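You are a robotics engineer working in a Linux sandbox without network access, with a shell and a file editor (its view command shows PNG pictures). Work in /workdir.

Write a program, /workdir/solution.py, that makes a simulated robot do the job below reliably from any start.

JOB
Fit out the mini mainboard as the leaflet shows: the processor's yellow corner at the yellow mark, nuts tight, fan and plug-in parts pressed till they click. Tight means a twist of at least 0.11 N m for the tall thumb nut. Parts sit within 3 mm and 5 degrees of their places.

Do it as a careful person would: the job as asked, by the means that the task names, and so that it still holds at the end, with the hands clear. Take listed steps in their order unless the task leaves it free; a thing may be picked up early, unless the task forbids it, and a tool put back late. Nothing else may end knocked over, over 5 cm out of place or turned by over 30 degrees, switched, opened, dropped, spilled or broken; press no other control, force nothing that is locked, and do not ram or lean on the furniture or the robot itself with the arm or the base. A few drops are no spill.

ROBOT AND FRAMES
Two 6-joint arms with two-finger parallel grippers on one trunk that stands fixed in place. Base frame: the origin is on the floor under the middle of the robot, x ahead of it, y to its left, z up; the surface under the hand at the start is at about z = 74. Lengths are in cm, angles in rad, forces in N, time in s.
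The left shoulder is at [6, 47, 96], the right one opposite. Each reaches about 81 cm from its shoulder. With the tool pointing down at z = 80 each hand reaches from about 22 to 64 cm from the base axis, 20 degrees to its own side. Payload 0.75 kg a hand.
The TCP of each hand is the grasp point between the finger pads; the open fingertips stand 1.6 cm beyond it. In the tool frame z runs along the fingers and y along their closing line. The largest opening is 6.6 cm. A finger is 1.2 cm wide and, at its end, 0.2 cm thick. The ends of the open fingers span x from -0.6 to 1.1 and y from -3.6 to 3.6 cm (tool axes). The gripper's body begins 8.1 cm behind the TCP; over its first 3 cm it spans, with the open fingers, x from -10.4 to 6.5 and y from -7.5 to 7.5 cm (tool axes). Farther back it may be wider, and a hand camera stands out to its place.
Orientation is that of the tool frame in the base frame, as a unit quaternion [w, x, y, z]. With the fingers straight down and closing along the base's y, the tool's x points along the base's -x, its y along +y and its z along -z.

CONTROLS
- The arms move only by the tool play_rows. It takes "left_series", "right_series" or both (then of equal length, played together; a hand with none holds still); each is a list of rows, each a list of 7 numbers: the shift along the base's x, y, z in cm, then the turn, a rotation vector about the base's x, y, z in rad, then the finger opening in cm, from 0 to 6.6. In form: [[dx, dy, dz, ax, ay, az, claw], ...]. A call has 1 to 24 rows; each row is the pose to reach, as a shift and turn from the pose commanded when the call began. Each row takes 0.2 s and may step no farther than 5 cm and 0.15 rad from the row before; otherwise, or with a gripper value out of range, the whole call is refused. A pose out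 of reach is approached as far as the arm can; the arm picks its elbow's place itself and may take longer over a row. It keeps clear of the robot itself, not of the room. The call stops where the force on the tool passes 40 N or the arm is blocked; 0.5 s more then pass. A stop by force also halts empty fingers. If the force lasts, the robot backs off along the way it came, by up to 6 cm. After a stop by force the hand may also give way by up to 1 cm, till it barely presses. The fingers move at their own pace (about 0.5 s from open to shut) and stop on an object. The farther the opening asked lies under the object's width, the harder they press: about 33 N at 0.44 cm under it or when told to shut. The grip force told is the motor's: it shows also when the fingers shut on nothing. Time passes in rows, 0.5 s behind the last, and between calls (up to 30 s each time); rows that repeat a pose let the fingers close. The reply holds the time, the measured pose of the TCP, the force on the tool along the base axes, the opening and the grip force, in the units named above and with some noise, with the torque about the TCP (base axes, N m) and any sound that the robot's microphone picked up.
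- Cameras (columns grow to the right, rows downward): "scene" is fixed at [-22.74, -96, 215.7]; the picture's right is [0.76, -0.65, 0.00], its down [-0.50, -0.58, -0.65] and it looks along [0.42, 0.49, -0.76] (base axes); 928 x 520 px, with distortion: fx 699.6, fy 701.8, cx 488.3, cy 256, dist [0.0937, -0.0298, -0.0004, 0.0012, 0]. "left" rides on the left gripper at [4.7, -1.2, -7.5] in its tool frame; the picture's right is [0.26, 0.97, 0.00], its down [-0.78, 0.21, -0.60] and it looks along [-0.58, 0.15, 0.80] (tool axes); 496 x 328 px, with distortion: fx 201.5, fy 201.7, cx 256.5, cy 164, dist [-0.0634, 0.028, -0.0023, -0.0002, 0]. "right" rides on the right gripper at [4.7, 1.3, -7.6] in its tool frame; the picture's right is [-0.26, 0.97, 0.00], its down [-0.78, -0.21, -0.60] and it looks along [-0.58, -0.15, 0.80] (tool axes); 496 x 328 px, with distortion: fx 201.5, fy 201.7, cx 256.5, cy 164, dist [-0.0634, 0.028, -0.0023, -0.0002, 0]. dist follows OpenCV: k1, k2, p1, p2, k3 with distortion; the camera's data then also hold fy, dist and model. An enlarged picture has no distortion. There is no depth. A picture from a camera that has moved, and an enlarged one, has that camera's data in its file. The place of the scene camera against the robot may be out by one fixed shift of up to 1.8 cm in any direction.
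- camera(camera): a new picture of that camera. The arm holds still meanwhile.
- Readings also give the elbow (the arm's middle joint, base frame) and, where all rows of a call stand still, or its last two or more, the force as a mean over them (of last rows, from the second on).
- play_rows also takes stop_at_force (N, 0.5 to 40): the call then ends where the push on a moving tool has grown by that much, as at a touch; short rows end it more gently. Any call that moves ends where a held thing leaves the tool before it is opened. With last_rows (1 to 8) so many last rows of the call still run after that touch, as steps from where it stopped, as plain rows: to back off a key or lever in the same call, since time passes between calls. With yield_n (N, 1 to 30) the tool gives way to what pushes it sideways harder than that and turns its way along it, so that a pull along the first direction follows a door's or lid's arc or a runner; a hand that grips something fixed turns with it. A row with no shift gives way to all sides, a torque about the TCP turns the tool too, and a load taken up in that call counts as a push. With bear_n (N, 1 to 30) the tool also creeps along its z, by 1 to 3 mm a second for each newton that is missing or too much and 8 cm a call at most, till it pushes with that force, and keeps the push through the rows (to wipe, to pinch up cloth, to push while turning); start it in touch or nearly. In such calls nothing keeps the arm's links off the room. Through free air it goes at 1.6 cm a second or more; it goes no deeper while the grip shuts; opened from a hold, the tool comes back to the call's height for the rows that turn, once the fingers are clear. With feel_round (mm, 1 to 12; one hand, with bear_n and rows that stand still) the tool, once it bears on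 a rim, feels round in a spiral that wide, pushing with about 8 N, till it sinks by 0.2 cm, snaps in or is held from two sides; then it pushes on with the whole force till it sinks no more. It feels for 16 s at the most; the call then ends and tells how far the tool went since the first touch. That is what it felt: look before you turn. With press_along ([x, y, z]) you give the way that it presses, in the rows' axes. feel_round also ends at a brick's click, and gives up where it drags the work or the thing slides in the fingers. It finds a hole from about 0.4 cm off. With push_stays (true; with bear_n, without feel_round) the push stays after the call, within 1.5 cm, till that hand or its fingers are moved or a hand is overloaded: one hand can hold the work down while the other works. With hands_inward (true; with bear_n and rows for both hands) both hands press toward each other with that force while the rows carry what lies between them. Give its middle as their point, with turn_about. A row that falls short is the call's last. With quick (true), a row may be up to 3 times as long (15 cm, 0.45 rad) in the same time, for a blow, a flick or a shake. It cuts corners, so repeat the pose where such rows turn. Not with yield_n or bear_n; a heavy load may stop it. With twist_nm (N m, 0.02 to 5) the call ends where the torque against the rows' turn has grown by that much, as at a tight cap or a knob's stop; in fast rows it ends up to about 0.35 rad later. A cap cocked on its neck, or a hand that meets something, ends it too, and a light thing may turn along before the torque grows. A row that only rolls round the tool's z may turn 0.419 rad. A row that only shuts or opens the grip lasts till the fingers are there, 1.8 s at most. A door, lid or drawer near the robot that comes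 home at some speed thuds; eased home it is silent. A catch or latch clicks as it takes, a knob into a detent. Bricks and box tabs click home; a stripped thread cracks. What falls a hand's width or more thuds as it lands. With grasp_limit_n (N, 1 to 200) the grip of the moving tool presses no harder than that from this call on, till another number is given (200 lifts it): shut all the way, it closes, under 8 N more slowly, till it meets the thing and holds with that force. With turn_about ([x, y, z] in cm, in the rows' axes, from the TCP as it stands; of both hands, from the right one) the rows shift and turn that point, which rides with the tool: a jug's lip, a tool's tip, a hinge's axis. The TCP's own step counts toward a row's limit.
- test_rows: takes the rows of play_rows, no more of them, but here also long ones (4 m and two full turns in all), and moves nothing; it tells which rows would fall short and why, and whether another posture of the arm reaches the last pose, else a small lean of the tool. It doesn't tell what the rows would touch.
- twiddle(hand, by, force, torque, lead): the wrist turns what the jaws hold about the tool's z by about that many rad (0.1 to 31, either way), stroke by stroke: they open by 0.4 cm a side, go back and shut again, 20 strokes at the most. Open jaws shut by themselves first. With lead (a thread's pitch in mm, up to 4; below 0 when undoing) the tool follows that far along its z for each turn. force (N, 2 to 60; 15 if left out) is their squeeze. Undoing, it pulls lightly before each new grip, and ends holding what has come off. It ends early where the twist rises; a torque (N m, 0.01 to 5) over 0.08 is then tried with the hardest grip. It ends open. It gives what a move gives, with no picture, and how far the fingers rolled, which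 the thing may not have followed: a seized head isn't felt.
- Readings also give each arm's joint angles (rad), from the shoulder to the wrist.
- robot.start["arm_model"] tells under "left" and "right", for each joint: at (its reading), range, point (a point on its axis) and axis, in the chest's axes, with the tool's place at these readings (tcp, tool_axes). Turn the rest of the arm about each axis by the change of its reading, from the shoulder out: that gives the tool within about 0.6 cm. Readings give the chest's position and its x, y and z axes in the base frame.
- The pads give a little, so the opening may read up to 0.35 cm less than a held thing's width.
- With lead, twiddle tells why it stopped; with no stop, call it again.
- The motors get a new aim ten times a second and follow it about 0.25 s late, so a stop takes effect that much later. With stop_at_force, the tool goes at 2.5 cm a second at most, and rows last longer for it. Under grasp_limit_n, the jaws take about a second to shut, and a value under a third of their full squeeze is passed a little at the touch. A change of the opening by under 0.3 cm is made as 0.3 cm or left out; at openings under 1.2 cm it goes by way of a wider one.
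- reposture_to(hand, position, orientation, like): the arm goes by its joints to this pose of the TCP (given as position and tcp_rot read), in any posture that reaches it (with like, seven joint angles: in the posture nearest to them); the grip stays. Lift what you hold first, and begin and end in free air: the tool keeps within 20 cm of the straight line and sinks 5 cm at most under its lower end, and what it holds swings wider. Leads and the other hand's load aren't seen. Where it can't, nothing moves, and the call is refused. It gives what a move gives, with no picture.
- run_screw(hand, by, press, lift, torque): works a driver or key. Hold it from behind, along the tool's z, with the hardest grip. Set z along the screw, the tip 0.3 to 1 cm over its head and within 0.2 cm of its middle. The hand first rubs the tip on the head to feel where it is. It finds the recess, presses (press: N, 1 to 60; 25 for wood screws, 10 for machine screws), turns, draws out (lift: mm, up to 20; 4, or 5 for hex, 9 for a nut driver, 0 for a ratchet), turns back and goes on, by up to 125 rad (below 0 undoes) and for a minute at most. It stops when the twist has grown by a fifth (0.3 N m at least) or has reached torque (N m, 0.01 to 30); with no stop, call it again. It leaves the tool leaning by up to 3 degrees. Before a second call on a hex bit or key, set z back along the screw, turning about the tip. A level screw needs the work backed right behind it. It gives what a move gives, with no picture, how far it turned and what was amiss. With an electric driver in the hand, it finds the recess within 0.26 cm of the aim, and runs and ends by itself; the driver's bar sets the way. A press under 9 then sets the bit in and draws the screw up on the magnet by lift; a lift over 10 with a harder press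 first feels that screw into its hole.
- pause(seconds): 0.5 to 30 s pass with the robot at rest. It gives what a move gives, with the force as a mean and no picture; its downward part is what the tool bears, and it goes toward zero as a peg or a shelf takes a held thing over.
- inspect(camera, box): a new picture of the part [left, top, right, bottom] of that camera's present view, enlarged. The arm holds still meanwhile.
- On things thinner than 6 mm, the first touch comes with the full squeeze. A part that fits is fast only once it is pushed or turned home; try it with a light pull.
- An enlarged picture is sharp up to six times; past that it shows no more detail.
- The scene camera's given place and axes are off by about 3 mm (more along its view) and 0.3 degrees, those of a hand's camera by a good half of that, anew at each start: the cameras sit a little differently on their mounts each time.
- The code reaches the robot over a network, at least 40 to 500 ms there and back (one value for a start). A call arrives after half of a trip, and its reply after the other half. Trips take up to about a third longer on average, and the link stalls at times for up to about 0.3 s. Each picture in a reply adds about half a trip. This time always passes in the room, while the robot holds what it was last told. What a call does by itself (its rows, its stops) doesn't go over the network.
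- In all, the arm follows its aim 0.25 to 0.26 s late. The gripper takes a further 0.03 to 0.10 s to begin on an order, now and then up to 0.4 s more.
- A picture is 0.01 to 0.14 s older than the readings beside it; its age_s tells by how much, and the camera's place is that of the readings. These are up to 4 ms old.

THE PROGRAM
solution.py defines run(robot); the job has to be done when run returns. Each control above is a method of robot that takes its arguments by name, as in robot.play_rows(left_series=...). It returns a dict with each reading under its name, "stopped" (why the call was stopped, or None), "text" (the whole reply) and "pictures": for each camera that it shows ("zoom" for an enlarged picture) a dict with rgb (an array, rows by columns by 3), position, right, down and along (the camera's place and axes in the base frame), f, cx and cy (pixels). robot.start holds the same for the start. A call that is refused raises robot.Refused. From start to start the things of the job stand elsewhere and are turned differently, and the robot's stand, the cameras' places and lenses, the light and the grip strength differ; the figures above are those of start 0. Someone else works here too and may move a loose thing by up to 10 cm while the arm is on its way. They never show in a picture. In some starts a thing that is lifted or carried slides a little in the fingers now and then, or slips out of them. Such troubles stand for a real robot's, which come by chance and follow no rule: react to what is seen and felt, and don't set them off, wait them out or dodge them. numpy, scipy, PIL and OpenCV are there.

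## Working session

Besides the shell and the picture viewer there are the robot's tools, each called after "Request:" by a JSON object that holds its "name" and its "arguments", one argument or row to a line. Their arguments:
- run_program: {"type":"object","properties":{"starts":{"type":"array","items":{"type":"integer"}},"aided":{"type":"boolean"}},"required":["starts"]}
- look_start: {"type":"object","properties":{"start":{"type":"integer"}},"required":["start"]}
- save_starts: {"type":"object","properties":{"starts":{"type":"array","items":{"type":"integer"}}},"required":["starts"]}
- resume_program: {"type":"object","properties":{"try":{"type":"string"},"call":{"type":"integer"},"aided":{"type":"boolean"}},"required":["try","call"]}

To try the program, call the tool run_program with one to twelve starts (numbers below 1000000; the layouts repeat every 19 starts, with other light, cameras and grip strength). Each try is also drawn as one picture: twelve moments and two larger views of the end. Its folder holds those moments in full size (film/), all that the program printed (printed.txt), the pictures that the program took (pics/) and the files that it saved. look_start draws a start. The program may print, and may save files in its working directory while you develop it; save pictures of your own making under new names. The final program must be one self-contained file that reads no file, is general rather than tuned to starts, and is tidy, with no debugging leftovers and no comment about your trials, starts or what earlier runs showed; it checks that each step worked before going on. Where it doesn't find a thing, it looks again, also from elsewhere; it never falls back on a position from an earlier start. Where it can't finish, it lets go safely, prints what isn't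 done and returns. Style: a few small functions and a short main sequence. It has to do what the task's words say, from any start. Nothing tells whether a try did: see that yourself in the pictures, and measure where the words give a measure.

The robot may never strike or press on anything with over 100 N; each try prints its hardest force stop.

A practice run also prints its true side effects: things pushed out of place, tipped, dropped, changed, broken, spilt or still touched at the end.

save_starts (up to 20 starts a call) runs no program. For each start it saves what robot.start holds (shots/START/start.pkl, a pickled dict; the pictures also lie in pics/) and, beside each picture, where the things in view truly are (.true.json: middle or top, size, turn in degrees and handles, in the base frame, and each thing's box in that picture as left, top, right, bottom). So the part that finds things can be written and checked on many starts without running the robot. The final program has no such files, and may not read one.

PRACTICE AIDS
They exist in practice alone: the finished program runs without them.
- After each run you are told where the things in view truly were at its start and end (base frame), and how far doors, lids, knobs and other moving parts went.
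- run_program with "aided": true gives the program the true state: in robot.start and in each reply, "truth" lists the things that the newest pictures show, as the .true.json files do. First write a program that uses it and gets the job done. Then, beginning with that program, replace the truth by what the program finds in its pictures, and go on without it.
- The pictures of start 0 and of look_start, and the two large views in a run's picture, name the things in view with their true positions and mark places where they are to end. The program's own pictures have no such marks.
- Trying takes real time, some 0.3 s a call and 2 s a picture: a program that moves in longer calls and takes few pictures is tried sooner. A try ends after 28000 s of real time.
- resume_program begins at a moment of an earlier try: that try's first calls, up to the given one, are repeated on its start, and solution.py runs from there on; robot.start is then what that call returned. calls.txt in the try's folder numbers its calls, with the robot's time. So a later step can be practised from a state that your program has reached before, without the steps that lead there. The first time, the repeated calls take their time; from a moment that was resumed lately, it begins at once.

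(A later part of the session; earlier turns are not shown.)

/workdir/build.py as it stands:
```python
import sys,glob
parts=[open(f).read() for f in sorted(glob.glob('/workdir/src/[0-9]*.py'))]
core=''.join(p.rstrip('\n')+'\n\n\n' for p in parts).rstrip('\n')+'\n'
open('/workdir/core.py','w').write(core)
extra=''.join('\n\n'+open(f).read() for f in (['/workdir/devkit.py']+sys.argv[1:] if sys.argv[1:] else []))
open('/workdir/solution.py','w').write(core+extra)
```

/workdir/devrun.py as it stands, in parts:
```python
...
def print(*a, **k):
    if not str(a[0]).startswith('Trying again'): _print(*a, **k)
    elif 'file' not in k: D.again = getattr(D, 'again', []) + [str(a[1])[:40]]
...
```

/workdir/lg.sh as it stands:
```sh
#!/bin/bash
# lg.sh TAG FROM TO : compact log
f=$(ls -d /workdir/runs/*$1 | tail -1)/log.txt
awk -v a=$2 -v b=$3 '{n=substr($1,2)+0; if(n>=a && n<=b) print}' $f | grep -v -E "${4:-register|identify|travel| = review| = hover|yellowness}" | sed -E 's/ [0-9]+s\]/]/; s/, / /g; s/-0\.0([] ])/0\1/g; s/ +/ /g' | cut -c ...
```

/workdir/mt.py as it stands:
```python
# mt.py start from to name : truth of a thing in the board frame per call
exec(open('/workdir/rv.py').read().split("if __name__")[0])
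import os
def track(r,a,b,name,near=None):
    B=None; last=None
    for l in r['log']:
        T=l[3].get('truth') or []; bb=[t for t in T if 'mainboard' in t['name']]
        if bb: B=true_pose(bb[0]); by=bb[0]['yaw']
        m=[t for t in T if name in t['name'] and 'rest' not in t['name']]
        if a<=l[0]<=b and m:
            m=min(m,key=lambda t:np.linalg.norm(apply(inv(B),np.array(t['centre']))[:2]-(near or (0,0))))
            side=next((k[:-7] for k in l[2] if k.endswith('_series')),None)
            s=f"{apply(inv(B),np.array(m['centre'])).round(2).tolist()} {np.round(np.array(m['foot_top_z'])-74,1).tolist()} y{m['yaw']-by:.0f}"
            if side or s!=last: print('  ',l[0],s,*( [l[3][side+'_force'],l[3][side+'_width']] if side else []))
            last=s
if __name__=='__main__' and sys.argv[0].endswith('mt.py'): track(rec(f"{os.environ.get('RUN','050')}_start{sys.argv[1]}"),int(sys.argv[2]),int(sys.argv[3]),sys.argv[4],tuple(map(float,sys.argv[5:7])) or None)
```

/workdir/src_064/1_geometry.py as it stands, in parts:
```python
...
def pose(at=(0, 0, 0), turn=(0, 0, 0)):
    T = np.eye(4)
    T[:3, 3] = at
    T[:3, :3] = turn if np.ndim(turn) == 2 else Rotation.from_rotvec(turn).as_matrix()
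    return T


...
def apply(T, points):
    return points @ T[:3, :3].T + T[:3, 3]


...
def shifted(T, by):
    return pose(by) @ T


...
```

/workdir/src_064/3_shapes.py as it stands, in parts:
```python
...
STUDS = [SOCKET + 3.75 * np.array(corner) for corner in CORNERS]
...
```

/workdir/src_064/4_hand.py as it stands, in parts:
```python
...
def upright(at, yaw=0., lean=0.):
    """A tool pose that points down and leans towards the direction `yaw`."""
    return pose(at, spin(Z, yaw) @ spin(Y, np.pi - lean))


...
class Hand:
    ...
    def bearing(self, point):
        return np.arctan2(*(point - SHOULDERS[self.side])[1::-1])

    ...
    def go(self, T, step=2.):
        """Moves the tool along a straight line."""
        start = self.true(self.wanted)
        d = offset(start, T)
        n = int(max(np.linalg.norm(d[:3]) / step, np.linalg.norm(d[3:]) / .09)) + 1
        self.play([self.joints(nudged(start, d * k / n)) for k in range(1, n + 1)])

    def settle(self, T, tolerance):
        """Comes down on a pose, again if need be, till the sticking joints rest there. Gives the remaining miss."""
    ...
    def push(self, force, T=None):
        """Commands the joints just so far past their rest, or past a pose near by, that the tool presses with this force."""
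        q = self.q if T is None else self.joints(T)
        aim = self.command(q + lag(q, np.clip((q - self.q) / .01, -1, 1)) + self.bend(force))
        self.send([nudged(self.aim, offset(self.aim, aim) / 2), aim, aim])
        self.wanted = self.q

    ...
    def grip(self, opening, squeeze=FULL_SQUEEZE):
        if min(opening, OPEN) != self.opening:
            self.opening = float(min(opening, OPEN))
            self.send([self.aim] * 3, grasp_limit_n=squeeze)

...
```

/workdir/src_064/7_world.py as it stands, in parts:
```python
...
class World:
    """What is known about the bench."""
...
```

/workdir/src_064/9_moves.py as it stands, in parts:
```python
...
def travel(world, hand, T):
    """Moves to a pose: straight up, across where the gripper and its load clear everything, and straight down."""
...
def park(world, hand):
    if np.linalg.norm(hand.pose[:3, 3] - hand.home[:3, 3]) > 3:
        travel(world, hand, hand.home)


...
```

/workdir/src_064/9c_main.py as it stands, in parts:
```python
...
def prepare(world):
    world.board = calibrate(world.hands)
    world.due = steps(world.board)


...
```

```bash
cd /workdir; cat mb2.py | head -40; cat tr.py; ls runs | tail -15
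```

```text
exec(open('/workdir/rv.py').read().split("if __name__")[0])
import os,re
RUN=os.environ.get('RUN','050')
for s in sys.argv[1:]:
    r=rec(f'{RUN}_start{s}'); marks=[(int(m[1]),m[2]) for m in re.finditer(r'\[(\d+) \d+s\] +(?:====== fit_part |(?=tighten|click_in|insert))(\w+)',open(r['dir']+'/log.txt').read())]
    last=None; out=[]; first=None
    for l in r['log']:
        b=[t for t in l[3].get('truth') or [] if 'mainboard' in t['name']]
        if not b: continue
        p=np.r_[b[0]['centre'][:2],b[0]['yaw']]
        if last is None: last=first=p
        if np.abs((p-last)*(1,1,.2)).max()>.35:
            w=[m for m in marks if m[0]<l[0]][-2:]
            out.append(f"{l[0]}:{w[0][1][:4]}/{w[1][1][:4]}{(p-last).round(1).tolist()}".replace(', ',' ')); last=p
    print(s,' '.join(out),'total',(p-first).round(1))
# tr.py RUN_start name x y [from to]: truth history (base frame) of the thing that starts nearest to x y
import sys
A=sys.argv[1:]; sys.argv=['x']
exec(open('/workdir/mt.py').read().split("if __name__=='__main__' and")[0])
r=rec(A[0]); p=np.array([float(A[2]),float(A[3])]); last=None; a,b=(int(A[4]),int(A[5])) if len(A)>4 else (0,1e9); n=0
for l in r['log']:
    m=[t for t in l[3].get('truth') or [] if A[1] in t['name'] and 'rest' not in t['name']]
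    if not m: continue
    m=min(m,key=lambda t:np.linalg.norm(np.array(t['centre'][:2])-p))
    if np.linalg.norm(np.array(m['centre'][:2])-p)>float(os.environ.get('JUMP',60)): continue
    p=np.array(m['centre'][:2]); s=np.r_[m['centre'],m['tilt']/15]
    if a<=l[0]<=b and (last is None or np.abs(s-last).max()>float(os.environ.get('D',.25))):
        side=next((k[:-7] for k in l[2] if k.endswith('_series')),None)
        print(l[0],m['centre'],m['foot_top_z'],'y',m['yaw'],'t',m['tilt'],*([side[0],l[3][side+'_position'],l[3][side+'_width']] if side else [])); last=s; n+=1
        if n>int(os.environ.get('N',25)): break
062_start32
062_start33
062_start34
063_start115
063_start116
063_start117
063_start118
063_start120
063_start121
063_start122
063_start123
063_start124
063_start127
063_start129
063_start131
```

```bash
cd /workdir; python3 tr.py 063_start129 mainboard 2>&1 | head -40
```

```text
Traceback (most recent call last):
  File "/workdir/tr.py", line 5, in <module>
    r=rec(A[0]); p=np.array([float(A[2]),float(A[3])]); last=None; a,b=(int(A[4]),int(A[5])) if len(A)>4 else (0,1e9); n=0
                                   ~^^^
IndexError: list index out of range
```

```bash
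cd /workdir; RUN=063 python3 mb2.py 129 116 122 124 2>&1 | cut -c1-900; ./lg.sh 063_start129 0 99999 'peck|fit|held|stroke' | grep -n -i -E 'tighten|screw|======' | head -60 | cut -c1-160
```

```text
129 980:inse/tigh[-0.4 -0.4 -1.0] 990:inse/tigh[-0.1 -0.2 -2.0] 1002:inse/tigh[-0.4 -0.4 -2.0] 1035:tigh/tigh[-0.3 -0.3 -2.0] 1055:tigh/tigh[-0.3 -0.3 -2.0] 1071:tigh/tigh[-0.2 -0.3 -2.0] 1103:tigh/tigh[-0.3 -0.2 -2.0] 1137:tigh/tigh[-0.3 -0.3 -2.0] 1360:inse/tigh[-0.4 0.2 2.0] 1385:inse/tigh[-0.2 0.3 2.0] 1413:inse/tigh[-0.3 0.3 2.0] 1462:inse/tigh[-0.2 0.4 2.0] 1933:inse/tigh[-0.2 0.3 2.0] total [-3.7 -0.8 -5. ]
116 857:inse/tigh[-0.4 0.4 2.0] 889:inse/tigh[-0.2 0.4 1.0] 915:inse/tigh[-0.3 0.4 2.0] 941:inse/tigh[-0.2 0.4 1.0] 960:inse/tigh[-0.3 0.3 2.0] 981:inse/tigh[-0.2 0.4 1.0] 1175:inse/tigh[-0.5 0.2 1.0] total [-2.   2.5 11. ]
122 854:inse/tigh[-0.2 0.1 2.0] 1016:inse/tigh[-0.2 -0.3 -2.0] 1049:tigh/tigh[-0.2 -0.3 -2.0] 1072:tigh/tigh[-0.2 -0.4 -2.0] 1086:tigh/tigh[-0.3 -0.3 -2.0] 1111:tigh/tigh[-0.3 -0.3 -2.0] 1506:inse/tigh[-0.2 -0.4 1.0] 1518:inse/tigh[0.5 1.0 0.0] total [-1.1 -1.  -7. ]
124 897:inse/tigh[-0.2 -0.4 1.0] total [-0.3 -0.7  1. ]
1:[0] ====== prepare cpu 1 10:37:02
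648:[954] tighten nut
654:[962] screw right nut arr(9 4 4) 0.459 22 13
665:[1010] tighten nut
672:[1019] screw right nut arr(10 4 4) 0.395 22 13
692:[1088] tighten nut
699:[1097] screw right nut arr(12 4 4) 0.261 22 13
714:[1182] = screw (0.120 0.044)
715:[1182] screw right nut arr(12 4 4) 0.044 7.989 200
724:[1229] = screw (0.230 0.041)
762:[1319] tighten nut
770:[1331] screw left nut arr(12 4 4) 0.457 22 13
785:[1420] = screw (0.050 0.196)
786:[1420] screw left nut arr(12 4 4) 0.196 21.564 13
798:[1500] = screw (0.060 0.008)
799:[1500] screw left nut arr(12 4 4) 0.008 4.761 200
807:[1540] = screw (0.110 0.007)
808:[1540] screw left nut arr(12 4 4) 0.007 4.659 200
816:[1584] = screw (0.190 0.016)
869:[1652] tighten nut
875:[1660] screw right nut arr(19 4 4) 0.455 22 13
881:[1719] = screw (0.100 0.186)
882:[1719] screw right nut arr(19 4 4) 0.186 20.689 13
889:[1767] = screw (0.090 0.037)
890:[1767] screw right nut arr(19 4 4) 0.037 7.350 200
896:[1797] = screw (0.150 0.034)
948:[1873] tighten nut
955:[1884] screw left nut arr(26 4 4) 0.459 22 13
961:[1930] = screw (0.000 0.205)
962:[1930] screw left nut arr(26 4 4) 0.205 22 13
968:[1966] = screw (0.100 0.042)
969:[1966] screw left nut arr(26 4 4) 0.042 7.733 200
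978:[2021] = screw (0.160 0.042)
1103:[2195] ====== g cpu 341 11:54:18
```

```bash
cd /workdir; ./lg.sh 063_start129 950 1235 'XXXX' | cut -c1-170 | head -90
```

```text
[950] let_go right -> nut
[950] inspect right nut 0.400
[951] fit#594 register board [951] share 0.77 moved [0.01 0.01 0.0] [0.0 0.0 0]
[954] fit#595 register board [954 952] share 0.74 moved [-0.03 0 0.03] [-0.1 -0.1 0]
[954] fit#596 register board [951 953] share 0.77 moved [-0.01 0.01 0.03] [0.1 0.0 0]
[954] fit#597 inspect nut [952 953] share 0.90 moved [-0.01 -0.01 0.05] [-0.4 0.1 0]
[954] misplacement () <58.08 -0.92 76.80 y-89 t0> <58.06 -0.92 77.25 y-89 t0> -> (0.019 0.457)
[954] = inspect 0.450
[954] = insert 0.450
[954] tighten nut
[955] travel right <57.83 -1.53 84.14 y-111 t38> -> None
[956] fit#598 register board [956] share 0.77 moved [-0.1 0.08 -0.04] [0.1 -0.1 0.1]
[957] fit#599 register board [957] share 0.68 moved [0.12 -0.02 0.1] [0 0.1 0.1]
[958] grip right 3.1 -> 3.15 0.0
[958] inspect right nut 0.300
[959] fit#600 register board [959] share 0.77 moved [-0.01 0.01 0] [0.0 0.0 0.0]
[962] fit#601 register board [962 960] share 0.68 moved [0.0 -0.03 0.02] [-0.1 0.0 0]
[962] fit#602 register board [959 961] share 0.78 moved [0 0.01 0.01] [0.0 0.0 0.0]
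[962] fit#603 inspect nut [960 961] share 0.94 moved [-0.02 0 0.16] [-0.3 -0.1 0]
[962] misplacement () <58.10 -0.87 76.80 y-89 t0> <58.07 -0.88 77.26 y-89 t0> -> (0.025 0.465)
[962] = inspect 0.459
[962] screw right nut arr(9 4 4) 0.459 22 13
[967] settle right <57.86 -1.50 83.01 y-111 t38> 0.150 -> [-0.088 0.096 -0.019]
[970] settle right <57.86 -1.50 81.59 y-111 t38> 0.195 -> [0.013 0.113 0.089]
[974] stroke 9 13 [(3.15 0.01 80.98) (3.15 0.02 82.12) (3.15 0.01 81.46) (1.89 -0.05 80.84) (1.89 0.03 81.47) (3.08 -0.03 81.99) (3.08 -0.04 81.37)] end miss [0.02 0.08 0
[978] stroke 9 13 [(1.89 0.04 81.35) (1.9 0.04 81.92) (3.09 0.02 81.96) (3.09 -0.07 81.5)] end miss [0.05 -0.09 0.14]
[982] stroke 9 13 [(1.89 0.04 81.52) (1.89 0.08 82.11) (3.08 -0.02 82.07) (3.08 -0.01 81.47)] end miss [0.14 -0.1 0.13]
[986] stroke 9 13 [(1.89 0.01 81.49) (1.89 0.07 82.13) (3.09 -0.03 82.07) (3.08 -0.02 81.42)] end miss [0.26 0.0 0.09]
[987] fit#604 register board [987] share 0.71 moved [-0.31 -0.4 0] [0.0 0 -2.3]
[988] settle right <57.45 -2.09 81.55 y-114 t38> 0.195 -> [0.122 -0.049 0.164]
[992] stroke 9 13 [(3.08 0.04 81.51) (1.89 -0.04 81.44) (1.89 0.04 82.04) (3.09 -0.04 82.05) (3.09 -0.01 81.49)] end miss [0.18 -0.01 0.13]
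[996] stroke 9 13 [(1.89 -0.06 81.63) (1.89 0.09 82.23) (3.08 0.02 82.05) (3.08 -0.06 81.39)] end miss [-0.05 -0.06 0.04]
[1000] stroke 9 13 [(1.89 0.04 81.43) (1.89 0.07 81.98) (3.09 0.0 82.0) (3.08 -0.04 81.43)] end miss [0.16 0.0 0.11]
[1002] ** stopped in row 5 (right hand): the held thing left the tool; the commanded pose is now the measured one
[1002] stroke 9 13 [(1.79 0.04 81.46) (0.0 -0.01 82.5)] end miss [0.47 -0.07 0.56]
[1002] !! screw Setback the right arm was stopped: stopped in row 5 (right hand): the held thing left the tool; the commanded pose is now the measured one
[1002] withdraw 
[1003] push [0.0 0.0 0.0] moved [-0.04 0.06 -0.06] read [0.3 -1.1 -1.0] 
[1004] grip left 7.22 -> 6.6 0.0
[1005] push [0.0 0.0 0.0] moved [0.2 0.19 0.68] read [0.0 0.2 -1.9] 
[1006] grip right 0.9 -> 0.8 0.0
[1007] travel left <27.00 38.00 102.00 y180 t11> -> None
[1009] travel right <27.00 -38.00 102.00 y180 t11> -> None
[1010] tighten nut
[1011] travel right <57.53 -2.11 84.15 y-106 t38> -> None
[1012] travel left <39.77 11.97 94.84 y136 t34> -> None
[1013] fit#605 register board [1013] share 0.68 moved [-0.57 -0.47 -0.04] [0.1 0 -3.3]
[1014] fit#606 register board [1014] share 0.64 moved [0.13 -0.01 0.09] [0.0 0.2 0.1]
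[1015] grip right 3.1 -> 3.09 0.1
[1015] inspect right nut 0.300
[1016] fit#607 register board [1016] share 0.78 moved [0 0 0] [0.0 0.0 0]
[1019] fit#608 register board [1019 1017] share 0.64 moved [0.01 0.02 0.01] [-0.1 0.0 0]
[1019] fit#609 register board [1016 1018] share 0.79 moved [0 0.01 0.01] [0.0 0.0 0.0]
[1019] fit#610 inspect nut [1017 1018] share 0.83 moved [-0.02 0 0.1] [-0.1 -0.4 0.0]
[1019] misplacement () <57.19 -2.21 76.78 y-94 t0> <57.17 -2.23 77.17 y-94 t0> -> (0.024 0.402)
[1019] = inspect 0.395
[1019] screw right nut arr(10 4 4) 0.395 22 13
[1020] settle right <56.96 -2.85 82.91 y-109 t38> 0.150 -> [-0.032 -0.023 -0.095]
[1023] settle right <56.96 -2.85 81.50 y-109 t38> 0.195 -> [0.125 -0.007 -0.076]
[1027] stroke 10 13 [(3.09 -0.05 80.95) (3.09 0.0 82.28) (3.09 -0.06 81.16) (1.9 0.05 81.22) (1.9 0.05 81.86) (3.09 0.03 81.86) (3.09 -0.02 81.15)] end miss [0.26 -0.37 -
[1028] settle right <56.96 -2.85 81.49 y-109 t38> 0.195 -> [-0.006 0.094 -0.013]
[1032] stroke 10 13 [(3.09 -0.02 81.21) (1.89 0.05 81.13) (1.89 0.04 81.77) (3.09 0.02 81.83) (3.09 0.02 81.16)] end miss [0.25 -0.39 -0.07]
[1033] settle right <56.96 -2.85 81.47 y-109 t38> 0.195 -> [0.1 -0.066 0.021]
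[1037] stroke 10 13 [(3.09 0.02 81.23) (1.89 0.01 81.23) (1.9 0.05 81.84) (3.09 0.0 81.84) (3.09 -0.02 81.11)] end miss [0.16 -0.2 -0.1]
[1041] stroke 10 13 [(1.89 -0.05 81.13) (1.9 0.09 81.76) (3.13 0.01 81.79) (3.09 0.0 81.1)] end miss [0.14 -0.37 -0.11]
[1042] fit#611 register board [1042] share 0.68 moved [-0.35 -0.36 0] [0 0.0 -2.3]
[1043] settle right <56.51 -3.39 81.45 y-112 t38> 0.195 -> [-0.113 0.077 0.144]
[1047] stroke 10 13 [(3.09 0.06 81.36) (1.89 -0.04 81.39) (1.89 0.02 81.89) (3.09 -0.01 81.85) (3.09 -0.03 81.15)] end miss [0.26 -0.24 -0.08]
[1048] settle right <56.51 -3.39 81.43 y-112 t38> 0.195 -> [0.082 -0.073 -0.02]
[1052] stroke 10 13 [(3.09 -0.04 81.18) (1.9 0.04 81.19) (1.9 0.03 81.81) (3.09 -0.02 81.84) (3.09 -0.03 81.25)] end miss [0.22 -0.37 0.04]
[1053] settle right <56.51 -3.39 81.42 y-112 t38> 0.195 -> [0.138 0.016 0.115]
[1057] stroke 10 13 [(3.09 -0.01 81.3) (1.9 0.05 81.2) (1.9 0.04 81.8) (3.09 -0.02 81.93) (3.09 -0.01 81.25)] end miss [0.27 -0.27 0.05]
[1058] settle right <56.51 -3.39 81.41 y-112 t38> 0.195 -> [0.154 -0.054 0.057]
[1062] stroke 10 13 [(3.09 -0.04 81.23) (1.89 0.03 81.14) (1.89 0.02 81.71) (3.08 0.02 81.8) (3.08 0.01 81.05)] end miss [0.13 -0.31 -0.13]
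[1063] fit#612 register board [1063] share 0.70 moved [-0.33 -0.32 0] [0.0 0.0 -2.1]
[1064] settle right <56.08 -3.88 81.39 y-114 t38> 0.195 -> [-0.034 0.094 0.051]
[1068] stroke 10 13 [(3.08 0.03 81.24) (1.89 0.0 81.21) (1.9 0.05 81.77) (3.09 -0.03 81.79) (3.09 0.01 81.28)] end miss [0.21 -0.36 0.08]
[1069] settle right <56.08 -3.88 81.38 y-114 t38> 0.195 -> [-0.005 -0.065 0.034]
[1073] stroke 10 13 [(3.09 0.02 81.21) (1.9 -0.03 81.26) (1.89 0.02 81.81) (3.09 -0.02 81.9) (3.09 -0.03 81.21)] end miss [0.17 -0.38 0.03]
[1074] settle right <56.08 -3.88 81.36 y-114 t38> 0.195 -> [-0.012 -0.013 0.132]
[1078] stroke 10 13 [(3.09 -0.02 81.29) (1.89 0.0 81.13) (1.9 0.04 81.63) (3.11 0.02 81.73) (3.09 0.0 81.25)] end miss [0.15 -0.34 0.08]
[1079] settle right <56.08 -3.88 81.35 y-114 t38> 0.195 -> [-0.044 -0.031 0.088]
[1081] ** stopped in row 5 (right hand): the held thing left the tool; the commanded pose is now the measured one
[1081] stroke 10 13 [(3.09 -0.03 81.23) (1.89 -0.05 81.31) (0.0 0.03 82.3)] end miss [0.52 -0.1 0.52]
[1081] !! screw Setback the right arm was stopped: stopped in row 5 (right hand): the held thing left the tool; the commanded pose is now the measured one
[1081] withdraw 
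[1082] push [0.0 0.0 0.0] moved [-0.02 -0.03 0.01] read [-2.3 0.9 -0.3] 
[1082] grip left 7.5 -> 6.6 0.1
[1083] push [0.0 0.0 0.0] moved [0.22 0.27 0.67] read [-0.7 -2.0 -1.6] 
[1084] grip right 0.9 -> 1.0 0.0
```

```bash
cd /workdir; ls runs/063_start129 | head -20; ls runs | wc -l; grep -r -l -i "out of place" runs/*/*.txt 2>/dev/null | head
```

```text
calls.txt
ck0.pkl
ck1229.pkl
ck1584.pkl
ck1797.pkl
ck2021.pkl
ck2097.pkl
ck2146.pkl
ck2195.pkl
ck261.pkl
ck478.pkl
ck58.pkl
ck643.pkl
ck724.pkl
ck760.pkl
ck800.pkl
ck835.pkl
ck870.pkl
ck907.pkl
film
213
```

```bash
cd /workdir; for R in 060 057 055 050; do RUN=$R python3 mb2.py $(ls runs | grep ^${R}_ | sed 's/.*start//') 2>&1 | sed -E 's/ .*total/ total/' | tr '\n' ';'; echo; done; RUN=063 python3 mb2.py 115 117 118 120 121 123 127 131 | sed -E 's/ .*total/ total/' | tr '\n' ';'
```

```text
100 total [-2.5 -2.4 -9. ];102 total [-0.4 -0.2  0. ];106 total [-0.1 -0.3  3. ];107 total [-0.9 -0.6  0. ];109 total [-1.1  0.1  2. ];110 total [-3.4 -0.8  1. ];111 total [ 0.4  0.5 -2. ];112 total [-0.5  0.7  3. ];113 total [-2.4 -1.1 -7. ];95 total [-0.5  0.2  2. ];96 total [-0.5  0.2 -1. ];97 total [-1.   1.3  3. ];
20 total [0.1 0.4 2. ];21 total [-0.1  0.  -1. ];22 total [-0.1 -0.1  0. ];24 total [ 0.  -0.1  0. ];26 total [ 0.  -0.1  0. ];28 total [0. 0. 0.];31 total [-0.1  0.  -1. ];34 total [-0.1  0.   0. ];36 total [-0.1  0.   0. ];40 total [0. 0. 0.];59 total [-0.1  0.  -1. ];78 total [0.2 0.  0. ];
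76 total [ 0.  -0.1  0. ];78 total [-1.7  1.5  2. ];79 total [-0.7 -1.2 -9. ];80 total [ 0.4 -0.1  2. ];81 total [-2.9 -0.7 -1. ];82 total [ 0.1 -0.1 -1. ];83 total [-0.2  0.1 -1. ];84 total [0.  0.4 4. ];85 total [-1.1  1.5  3. ];86 total [-0.2  0.2  0. ];87 total [-0.1 -0.1  1. ];89 total [0.  0.2 1. ];
59 total [-1.5  0.8  7. ];60 total [-1.  -0.6 -5. ];62 total [-1.7 -0.2  7. ];63 total [-0.6  0.6  5. ];64 total [0. 0. 0.];65 total [-1.3  0.  -1. ];66 total [-1.   0.7  4. ];67 total [-0.2 -1.1  1. ];69 total [-1.1 -1.3 -2. ];71 total [-0.9 -0.1 -3. ];72 total [-2.7 -1.8 -4. ];77 total [-0.4  0.6  3. ];
115 total [-0.4  0.1 -1. ];117 total [0.4 0.2 1. ];118 total [0.1 0.6 1. ];120 total [-0.1 -0.2  0. ];121 total [-0.7  0.2 -2. ];123 total [-0.1  0.   0. ];127 total [-0.3  0.4  1. ];131 total [ 0.7  0.3 -4. ];
```

```bash
cd /workdir; cat devrun.py | cut -c1-220; sed -n 1,200p devkit.py | cut -c1-200
```

```text
import traceback as _tb
RESUME = None
STOP_AFTER = None
ONLY = None
MINUTES = 85
ATTEMPTS = 4
RANDOM = False
class D: robot = None; fits = []; plays = []; depth = 0; file = None; world = None; notes = []
def log(*a):
    if D.file is None: D.file = open('log.txt', 'w')
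    t = next((l[3].get('time') for l in D.robot.log[::-1] if l[3].get('time') is not None), 0) if D.robot else 0
    print(f'[{D.robot.n} {t:.0f}s]', ' ' * D.depth + ' '.join(map(str, a)), file=D.file, flush=True)
def brief(o):
    if isinstance(o, Thing): return o.kind
    if isinstance(o, Hand): return o.side
    if isinstance(o, (World, Part, View, Route)): return ''
    if isinstance(o, np.ndarray):
        if o.shape == (4, 4): return f'<{o[0,3]:.2f} {o[1,3]:.2f} {o[2,3]:.2f} y{np.degrees(np.arctan2(o[1,0],o[0,0])):.0f} t{np.degrees(np.arccos(min(abs(o[2,2]),1))):.0f}>'
        return str(o.round(3).tolist()) if o.size < 8 else f'arr{o.shape}'
    if isinstance(o, (tuple, list)): return '(' + ' '.join(filter(None, map(brief, o))) + ')' if len(o) < 7 else ''
    if isinstance(o, (float, np.floating)): return f'{o:.3f}'
    if isinstance(o, Solid): return ''
    return str(o)
def _wrap(name, owner=None, entry=False):
    f = getattr(owner, name) if owner else globals()[name]
    def g(*a, **k):
        args = ' '.join(filter(None, map(brief, a)))
        if entry: log(name, args); D.depth += 1
        try: r = f(*a, **k)
        except Exception as e:
            if not getattr(e, 'told', 0): log('!!', name, type(e).__name__, e); e.told = 1
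            raise
        finally: D.depth -= entry
        if not entry: log(name, args, '->', brief(r))
        elif r is not None: log(' =', name, brief(r))
        return r
    setattr(owner, name, g) if owner else globals().__setitem__(name, g)
for _n in 'calibrate survey hover fetch lay_down insert plug click_in tighten withdraw relocate review inspect finish sunk_in stands straightened straddle screw line_up hand_over'.split(): _wrap(_n, entry=True)
for _n in 'fit_mount locate_board peck tuck press fingertips misplacement yellowness best_press let_go travel'.split(): _wrap(_n)
for _n in 'settle',: _wrap(_n, Hand)
for _n in 'put', 'meeting': _wrap(_n, Route)
_fit, _snap, _play, _push, _grip, _stroke, _persist, _run, _stock = fit, Hand.snap, Hand.play, Hand.push, Hand.grip, stroke, persist, run, take_stock
def _meta(v): return dict(number=v.number, T=v.T.copy(), covers=list(v.covers), f=v.f, centre=v.centre, mean=v.rgb.mean((0, 1)), shape=getattr(v, 'shape', None))
def fit(solids, start, spread, views, scene=(), rounds=4):
    T, share = _fit(solids, start, spread, views, scene, rounds)
    f = _sys._getframe(1); names = []
    while f: names.append(f.f_code.co_name); f = f.f_back
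    names = [n for n in names if n not in ('g', '<listcomp>', '<genexpr>')]
    if 'take_stock' not in names and 'board_in' not in names and 'find' not in names:
        kind = next((k for k, s in SHAPES.items() if s is solids), '?')
        D.fits.append(dict(n=D.robot.n, who=names[:4], kind=kind, solids=solids, start=start, spread=spread, views=[_meta(v) for v in views], scene=list(scene), rounds=rounds, T=T, share=share))
        d = offset(start, T); move = middle(solids, T) - middle(solids, start) if solids else d[:3]
        log(f'fit#{len(D.fits)-1}', names[0], kind, [v.number for v in views], f'share {share:.2f} moved', move.round(2).tolist(), np.degrees(d[3:]).round(1).tolist())
    return T, share
def _snap2(s, *a):
    v = _snap(s, *a); v.number = D.robot.n; return v
def _play2(s, path, quick=False):
    q0, trim = s.q, s.trim; _play(s, path, quick)
    D.plays.append(dict(n=D.robot.n, side=s.side, q0=q0, path=np.array(path[-6:]), trim=trim, aim=inverse(s.side, s.aim), q=s.q, held=s.held and s.held.kind, who=_sys._getframe(1).f_code.co_name))
def _force(s): return np.round(s.reply.get(s.side + '_mean force', s.reply[s.side + '_force']), 1).tolist()
def _push2(s, force, *a):
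    T = s.pose; _push(s, force, *a); log('push', brief(force), 'moved', (s.pose - T)[:3, 3].round(2).tolist(), *([(s.pose @ s.held.T - D.world.board)[:3, 3].round(2).tolist(), 'slant', round(np.degrees((s.pose @ s.held.T
_rub = Hand.rub
def _rub2(s, force):
    T = s.pose; _rub(s, force); log('rub', brief(force), 'moved', (s.pose - T)[:3, 3].round(2).tolist())
Hand.rub = _rub2
def _grip2(s, opening, *a):
    new = opening != s.opening; _grip(s, opening, *a)
    if new and not D.quiet: log('grip', s.side, round(opening, 2), '->', s.width, s.reply[s.side + '_grasp_force'])
D.quiet = False
def stroke(hand, poses, squeeze):
    n = len(D.robot.log); D.quiet = True
    try: return _stroke(hand, poses, squeeze)
    finally:
        D.quiet = False; s = hand.side
        log('stroke', len(poses), squeeze, [(l[3][s + '_width'], l[3][s + '_torque'][2], l[3][s + '_position'][2]) for l in D.robot.log[n:]], 'end miss', (hand.pose - poses[0])[:3, 3].round(2).tolist())
def take_stock(world, views):
    _stock(world, views); log('stock', ' '.join(f'{t.kind}{brief(t.T)}' for t in world.loose))
def persist(world, task, *a):
    D.world = world; dump(world, f'ck{D.robot.n}.pkl'); log('======', task.__name__, *map(brief, a), 'cpu', round(_time.process_time()), _time.strftime('%H:%M:%S'))
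    if STOP_AFTER and a and a[0].kind == STOP_AFTER: return False
    if ONLY and a and a[0].kind not in ONLY: return True
    def limited(world, *a):
        if world.setbacks >= ATTEMPTS and a: raise GiveUp()
        return task(world, *a)
    try: return _persist(world, limited, *a)
    except GiveUp:
        log('GAVE UP', a[0].kind); D.notes.append(a[0].kind); _persist(world, finish)
        for h in world.hands:
            if h.held: h.held = None; h.grip(5); park(world, h)
        return a[0].kind not in ('processor', 'spacer', 'cooler') or skip_stack(world)
class GiveUp(Exception): pass
def skip_stack(world):
    world.due[1:] = [s for s in world.due[1:] if s.kind not in ('cooler', 'nut', 'fan')]; return True
_print = print
def print(*a, **k):
    if not str(a[0]).startswith('Trying again'): _print(*a, **k)
    elif 'file' not in k: D.again = getattr(D, 'again', []) + [str(a[1])[:40]]
D.t0 = _time.time()
Hand.snap, Hand.play, Hand.push, Hand.grip = _snap2, _play2, _push2, _grip2
def _call_hook(name, r):
    if _time.time() - D.t0 > MINUTES * 60: raise TimeoutError('dev budget')
    e = extra(r) if name != 'inspect' else ''
    if 'heard' in e or r.get('stopped'): log('**', _re.sub(r'(left|right) joints allow[^|]*\|? ?', '', e))
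def run(robot):
    global World, prepare
    D.robot = robot = Proxy(robot); robot.hook = _call_hook
    try:
        if RESUME:
            import glob
            robot.n = int(_re.search(r'ck(\d+)', RESUME)[1]); world = undump(RESUME, robot)
            while world.due and persist(world, fit_part, world.due[0]): world.due.pop(0)
            persist(world, finish); print('due', [s.kind for s in world.due])
        else: _run(robot)
    except Exception:
        log(_tb.format_exc()[-1500:]); print(_tb.format_exc()[-200:])
    finally:
        log('END cpu', round(_time.process_time())); print('setbacks', getattr(D, 'again', []), 'gave up', D.notes, 'calls', robot.n, 'min', round((_time.time() - D.t0) / 60)); dump(dict(fits=D.fits, plays=D.plays, log=r
import pickle as _pk, sys as _sys, time as _time, os as _os, re as _re
np.set_printoptions(suppress=True, linewidth=200, precision=2)
NAMES = {'green mainboard': 'board', 'processor': 'processor', 'low cooler': 'cooler', 'orange spacer': 'spacer', 'tall thumb nut': 'nut',
         'red memory module': 'memory', 'small fan': 'fan', 'blue drive': 'drive', 'gold heat sink': 'heat sink', 'purple radio module': 'radio', 'memory rest': 'memory rack'}
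class Proxy:
    def __init__(s, robot, n=0):
        s.r, s.n, s.start, s.Refused, s.truth, s.log = robot, n, robot.start, robot.Refused, robot.start.get('truth'), []
    def __getattr__(s, name):
        f = getattr(s.r, name)
        def call(**kw):
            r = f(**kw); s.n += 1
            if r.get('truth'): s.truth = r['truth']
            s.log.append((s.n, name, kw, {k: v for k, v in r.items() if k != 'pictures'}))
            if 'hook' in s.__dict__: s.hook(name, r)
            return r
        return call
def extra(reply):
    return ' | '.join(l for l in reply['text'].split('\n') if not _re.match(r'(left_|right_|chest |time)', l) and l.strip())[:400]
def true_pose(t):
    return pose([*t['centre'][:2], t['foot_top_z'][0]], Z * np.radians(t['yaw']))
def truth_of(robot, kind):
    return [t for t in robot.truth if NAMES.get(t['name']) == kind]
def draw(view, solids, T, around=(), s=1, im=None, col=(255, 0, 255)):
    if im is None: im = cv2.resize(np.clip(view.rgb * 150, 0, 255).astype('uint8'), None, fx=s, fy=s, interpolation=cv2.INTER_CUBIC)
    rows, px, ac, a, b = outline(view, solids, T, around)
    for p in (px + .5) * s - .5: cv2.circle(im, (int(p[0] * 16), int(p[1] * 16)), 10, col, -1, cv2.LINE_AA, 4)
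    return im
def save(ims, name='tmp/a.png', n=3):
    h = max(i.shape[0] for i in ims); w = max(i.shape[1] for i in ims)
    ims = [np.pad(i, ((0, h - i.shape[0]), (0, w - i.shape[1]), (0, 0))) for i in ims]
    while len(ims) % n: ims.append(ims[0] * 0)
    cv2.imwrite(name, np.vstack([np.hstack(ims[i:i + n]) for i in range(0, len(ims), n)])[..., ::-1])
def raw(view): return np.clip(view.rgb * 150, 0, 255).astype('uint8')
class _P(_pk.Pickler):
    def persistent_id(s, o):
        if isinstance(o, Proxy): return 'robot'
        if isinstance(o, type) and globals().get(o.__name__) is o and o.__module__ == Proxy.__module__: return o.__name__
class _U(_pk.Unpickler):
    robot = None
    def persistent_load(s, i): return s.robot if i == 'robot' else globals()[i]
def dump(o, name):
    with open(name, 'wb') as f: _P(f).dump(o)
def undump(name, robot=None):
    u = _U(open(name, 'rb')); u.robot = robot; return u.load()
```

```bash
cd /workdir; cat > e44.py <<'EOF'
def run(robot):
    world = World(robot); prepare(world)
    hand = world.hands[1]
    stud = min((apply(world.board, np.r_[s, 3.0]) for s in STUDS), key=lambda p: p[0])
    T = upright(stud + Z * 1.2, hand.bearing(stud), .1)
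    travel(world, hand, shifted(T, Z * 4)); hand.grip(3); hand.settle(T, .1); hand.grip(0); print('width', hand.width, hand.pose[:3, 3])
    hand.go(shifted(T, Y * -8), .4); print(hand.pose[:3, 3], hand.reply['right_force'])
    hand.push(0 * Z); print(hand.pose[:3, 3]); hand.grip(3); hand.go(shifted(hand.pose, Z * 5)); park(world, hand)
EOF
python3 build.py e44.py
```

```text
(no output)
```

Request:
{"name": "run_program", "arguments": {
  "starts": [129],
  "aided": true
}}

```text
start 129: the program ran to its end; ended at 129 s after 77 calls; force stops 0; side effects: none; picture: runs/064_start129/film.png
truly, at the start (base frame, cm): green mainboard middle [53.4, 0.7, 76.0], turned -89.0 degrees; processor middle [39.7, 11.4, 75.7], turned -95.0 degrees; low cooler middle [52.8, 17.9, 75.5], turned -83.0 degrees; orange spacer middle [40.0, 5.6, 74.6], turned 129.0 degrees; orange spacer middle [54.2, 27.0, 74.6], turned -120.0 degrees; orange spacer middle [45.5, 38.4, 74.6], turned 166.0 degrees; orange spacer middle [43.9, 24.5, 74.6], turned -94.0 degrees; tall thumb nut middle [56.3, -11.0, 75.0], turned -32.0 degrees; tall thumb nut middle [60.3, -21.2, 76.4], turned -86.0 degrees; tall thumb nut middle [48.5, -36.7, 75.0], turned -106.0 degrees; tall thumb nut middle [60.3, -39.9, 75.0], turned -6.0 degrees; red memory module middle [50.3, -13.9, 76.2], turned -92.0 degrees; red memory module middle [50.1, -18.1, 76.2], turned -92.0 degrees; small fan middle [61.4, 29.6, 74.6], turned -65.0 degrees; blue drive middle [71.9, -33.3, 74.6], turned 68.0 degrees; gold heat sink middle [40.1, -8.5, 74.8], turned -119.0 degrees
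truly, at the end (base frame, cm): green mainboard middle [53.4, 0.7, 76.0], turned -89.0 degrees; processor middle [39.7, 11.4, 75.7], turned -95.0 degrees; low cooler middle [52.8, 17.9, 75.5], turned -83.0 degrees; orange spacer middle [40.0, 5.6, 74.6], turned 129.0 degrees; orange spacer middle [54.2, 27.0, 74.6], turned -120.0 degrees; orange spacer middle [45.5, 38.4, 74.6], turned 166.0 degrees; orange spacer middle [43.9, 24.5, 74.6], turned -94.0 degrees; tall thumb nut middle [56.3, -11.0, 75.0], turned -32.0 degrees; tall thumb nut middle [60.3, -21.2, 76.4], turned -86.0 degrees; tall thumb nut middle [48.5, -36.7, 75.0], turned -106.0 degrees; tall thumb nut middle [60.3, -39.9, 75.0], turned -6.0 degrees; red memory module middle [50.3, -13.9, 76.2], turned -92.0 degrees; red memory module middle [50.1, -18.1, 76.2], turned -92.0 degrees; small fan middle [61.4, 29.6, 74.6], turned -65.0 degrees; blue drive middle [71.9, -33.3, 74.6], turned 68.0 degrees; gold heat sink middle [40.1, -8.5, 74.8], turned -119.0 degrees
width 0.0 [46.04  1.31 82.75]
[49.7  -2.36 81.85] [-3.1, -4.3, 2.6]
[49.99 -2.16 83.6 ]
```

```bash
cd /workdir; sed -i 's/T = upright(stud + Z \* 1.2, hand.bearing(stud), .1)/T = upright(stud, hand.bearing(stud), .6) @ pose(-Z * 1.2); print(stud, strain(hand, T[None]))/' e44.py; python3 build.py e44.py
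```

```text
(no output)
```

Request:
{"name": "run_program", "arguments": {
  "starts": [129],
  "aided": true
}}

```text
start 129: the program ran to its end; ended at 110 s after 75 calls; force stops 0; side effects: none; picture: runs/065_start129/film.png
truly, at the start (base frame, cm): green mainboard middle [53.4, 0.7, 76.0], turned -89.0 degrees; processor middle [39.7, 11.4, 75.7], turned -95.0 degrees; low cooler middle [52.8, 17.9, 75.5], turned -83.0 degrees; orange spacer middle [40.0, 5.6, 74.6], turned 129.0 degrees; orange spacer middle [54.2, 27.0, 74.6], turned -120.0 degrees; orange spacer middle [45.5, 38.4, 74.6], turned 166.0 degrees; orange spacer middle [43.9, 24.5, 74.6], turned -94.0 degrees; tall thumb nut middle [56.3, -11.0, 75.0], turned -32.0 degrees; tall thumb nut middle [60.3, -21.2, 76.4], turned -86.0 degrees; tall thumb nut middle [48.5, -36.7, 75.0], turned -106.0 degrees; tall thumb nut middle [60.3, -39.9, 75.0], turned -6.0 degrees; red memory module middle [50.3, -13.9, 76.2], turned -92.0 degrees; red memory module middle [50.1, -18.1, 76.2], turned -92.0 degrees; small fan middle [61.4, 29.6, 74.6], turned -65.0 degrees; blue drive middle [71.9, -33.3, 74.6], turned 68.0 degrees; gold heat sink middle [40.1, -8.5, 74.8], turned -119.0 degrees
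truly, at the end (base frame, cm): green mainboard middle [52.6, -3.8, 76.0], turned -72.0 degrees; processor middle [39.7, 11.4, 75.7], turned -95.0 degrees; low cooler middle [52.8, 17.9, 75.5], turned -83.0 degrees; orange spacer middle [40.0, 5.6, 74.6], turned 129.0 degrees; orange spacer middle [54.2, 27.0, 74.6], turned -120.0 degrees; orange spacer middle [45.5, 38.4, 74.6], turned 166.0 degrees; orange spacer middle [43.9, 24.5, 74.6], turned -94.0 degrees; tall thumb nut middle [59.3, -12.9, 75.0], turned 147.0 degrees; tall thumb nut middle [60.3, -21.2, 76.4], turned -86.0 degrees; tall thumb nut middle [48.5, -36.7, 75.0], turned -106.0 degrees; tall thumb nut middle [60.3, -39.9, 75.0], turned -6.0 degrees; red memory module middle [50.3, -15.7, 76.2], turned -78.0 degrees; red memory module middle [51.1, -19.8, 76.2], turned -78.0 degrees; small fan middle [61.4, 29.6, 74.6], turned -65.0 degrees; blue drive middle [71.9, -33.3, 74.6], turned 68.0 degrees; gold heat sink middle [40.1, -8.5, 74.8], turned -119.0 degrees
[50.49  6.64 77.  ] [0.44]
width 0.32 [50.08  6.   77.87]
[47.71  0.39 77.92] [0.6, 9.3, -3.8]
[47.72  0.41 77.91]
```

```bash
cd /workdir; sed -i 's/Y \* -8/X * -9.5/' e44.py; python3 build.py e44.py
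```

```text
(no output)
```

Request:
{"name": "run_program", "arguments": {
  "starts": [129],
  "aided": true
}}

```text
start 129: the program ran to its end; ended at 104 s after 67 calls; force stops 0; side effects: none; picture: runs/066_start129/film.png
truly, at the start (base frame, cm): green mainboard middle [53.4, 0.7, 76.0], turned -89.0 degrees; processor middle [39.7, 11.4, 75.7], turned -95.0 degrees; low cooler middle [52.8, 17.9, 75.5], turned -83.0 degrees; orange spacer middle [40.0, 5.6, 74.6], turned 129.0 degrees; orange spacer middle [54.2, 27.0, 74.6], turned -120.0 degrees; orange spacer middle [45.5, 38.4, 74.6], turned 166.0 degrees; orange spacer middle [43.9, 24.5, 74.6], turned -94.0 degrees; tall thumb nut middle [56.3, -11.0, 75.0], turned -32.0 degrees; tall thumb nut middle [60.3, -21.2, 76.4], turned -86.0 degrees; tall thumb nut middle [48.5, -36.7, 75.0], turned -106.0 degrees; tall thumb nut middle [60.3, -39.9, 75.0], turned -6.0 degrees; red memory module middle [50.3, -13.9, 76.2], turned -92.0 degrees; red memory module middle [50.1, -18.1, 76.2], turned -92.0 degrees; small fan middle [61.4, 29.6, 74.6], turned -65.0 degrees; blue drive middle [71.9, -33.3, 74.6], turned 68.0 degrees; gold heat sink middle [40.1, -8.5, 74.8], turned -119.0 degrees
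truly, at the end (base frame, cm): green mainboard middle [48.4, 0.2, 76.0], turned -69.0 degrees; processor middle [39.7, 11.4, 75.7], turned -95.0 degrees; low cooler middle [52.8, 17.9, 75.5], turned -83.0 degrees; orange spacer middle [36.2, 4.2, 74.6], turned 136.0 degrees; orange spacer middle [54.2, 27.0, 74.6], turned -120.0 degrees; orange spacer middle [45.5, 38.4, 74.6], turned 166.0 degrees; orange spacer middle [43.9, 24.5, 74.6], turned -94.0 degrees; tall thumb nut middle [56.3, -11.0, 75.0], turned -32.0 degrees; tall thumb nut middle [60.3, -21.2, 76.4], turned -86.0 degrees; tall thumb nut middle [48.5, -36.7, 75.0], turned -106.0 degrees; tall thumb nut middle [60.3, -39.9, 75.0], turned -6.0 degrees; red memory module middle [50.3, -13.9, 76.2], turned -92.0 degrees; red memory module middle [50.1, -18.1, 76.2], turned -92.0 degrees; small fan middle [61.4, 29.6, 74.6], turned -65.0 degrees; blue drive middle [71.9, -33.3, 74.6], turned 68.0 degrees; gold heat sink middle [39.8, -8.6, 74.8], turned -120.0 degrees
[50.48  6.63 77.  ] [0.44]
width 0.32 [50.22  6.09 78.02]
[43.32  4.36 78.  ] [8.4, 2.7, -2.7]
[43.29  4.27 78.02]
```

```bash
cd /workdir; sed -i 's/X \* -9.5/X * -14/' e44.py; python3 build.py e44.py
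```

```text
(no output)
```

Request:
{"name": "run_program", "arguments": {
  "starts": [129],
  "aided": true
}}

```text
start 129: the program ran to its end; ended at 112 s after 74 calls; force stops 0; side effects: none; picture: runs/067_start129/film.png
truly, at the start (base frame, cm): green mainboard middle [53.4, 0.7, 76.0], turned -89.0 degrees; processor middle [39.7, 11.4, 75.7], turned -95.0 degrees; low cooler middle [52.8, 17.9, 75.5], turned -83.0 degrees; orange spacer middle [40.0, 5.6, 74.6], turned 129.0 degrees; orange spacer middle [54.2, 27.0, 74.6], turned -120.0 degrees; orange spacer middle [45.5, 38.4, 74.6], turned 166.0 degrees; orange spacer middle [43.9, 24.5, 74.6], turned -94.0 degrees; tall thumb nut middle [56.3, -11.0, 75.0], turned -32.0 degrees; tall thumb nut middle [60.3, -21.2, 76.4], turned -86.0 degrees; tall thumb nut middle [48.5, -36.7, 75.0], turned -106.0 degrees; tall thumb nut middle [60.3, -39.9, 75.0], turned -6.0 degrees; red memory module middle [50.3, -13.9, 76.2], turned -92.0 degrees; red memory module middle [50.1, -18.1, 76.2], turned -92.0 degrees; small fan middle [61.4, 29.6, 74.6], turned -65.0 degrees; blue drive middle [71.9, -33.3, 74.6], turned 68.0 degrees; gold heat sink middle [40.1, -8.5, 74.8], turned -119.0 degrees
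truly, at the end (base frame, cm): green mainboard middle [44.8, 1.0, 76.0], turned -60.0 degrees; processor middle [38.9, 12.3, 75.7], turned -94.0 degrees; low cooler middle [52.8, 17.9, 75.5], turned -83.0 degrees; orange spacer middle [17.3, 2.1, 5.2], turned 140.0 degrees; orange spacer middle [54.2, 27.0, 74.6], turned -120.0 degrees; orange spacer middle [45.5, 38.4, 74.6], turned 166.0 degrees; orange spacer middle [43.9, 24.5, 74.6], turned -94.0 degrees; tall thumb nut middle [56.3, -11.0, 75.0], turned -32.0 degrees; tall thumb nut middle [60.3, -21.2, 76.4], turned -86.0 degrees; tall thumb nut middle [48.5, -36.7, 75.0], turned -106.0 degrees; tall thumb nut middle [60.3, -39.9, 75.0], turned -6.0 degrees; red memory module middle [50.3, -13.9, 76.2], turned -92.0 degrees; red memory module middle [50.1, -18.1, 76.2], turned -92.0 degrees; small fan middle [61.4, 29.6, 74.6], turned -65.0 degrees; blue drive middle [71.9, -33.3, 74.6], turned 68.0 degrees; gold heat sink middle [37.9, -9.1, 74.8], turned -129.0 degrees
[50.49  6.61 77.  ] [0.44]
width 0.32 [50.2   6.02 77.98]
[39.02  4.28 77.92] [7.7, 1.4, -3.2]
[38.91  4.27 77.96]
```

```bash
cd /workdir; sed -n 60,64p runs/067_start129/calls.txt | cut -c1-400; ls runs/067_start129 runs/067_start129/pics | head -20; df -h /workdir | tail -1
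```

```text
60 85.4 s play_rows
61 87.7 s play_rows
62 88.5 s play_rows
63 89.6 s play_rows
64 90.5 s play_rows
runs/067_start129:
calls.txt
film
film.png
pics
printed.txt
solution.py

runs/067_start129/pics:
000_left.json
000_left.png
000_right.json
000_right.png
000_scene.json
000_scene.png
005_zoom.json
005_zoom.png
007_zoom.json
007_zoom.png
009_zoom.json
/dev/vda        252G   18G   64G  22% /
```

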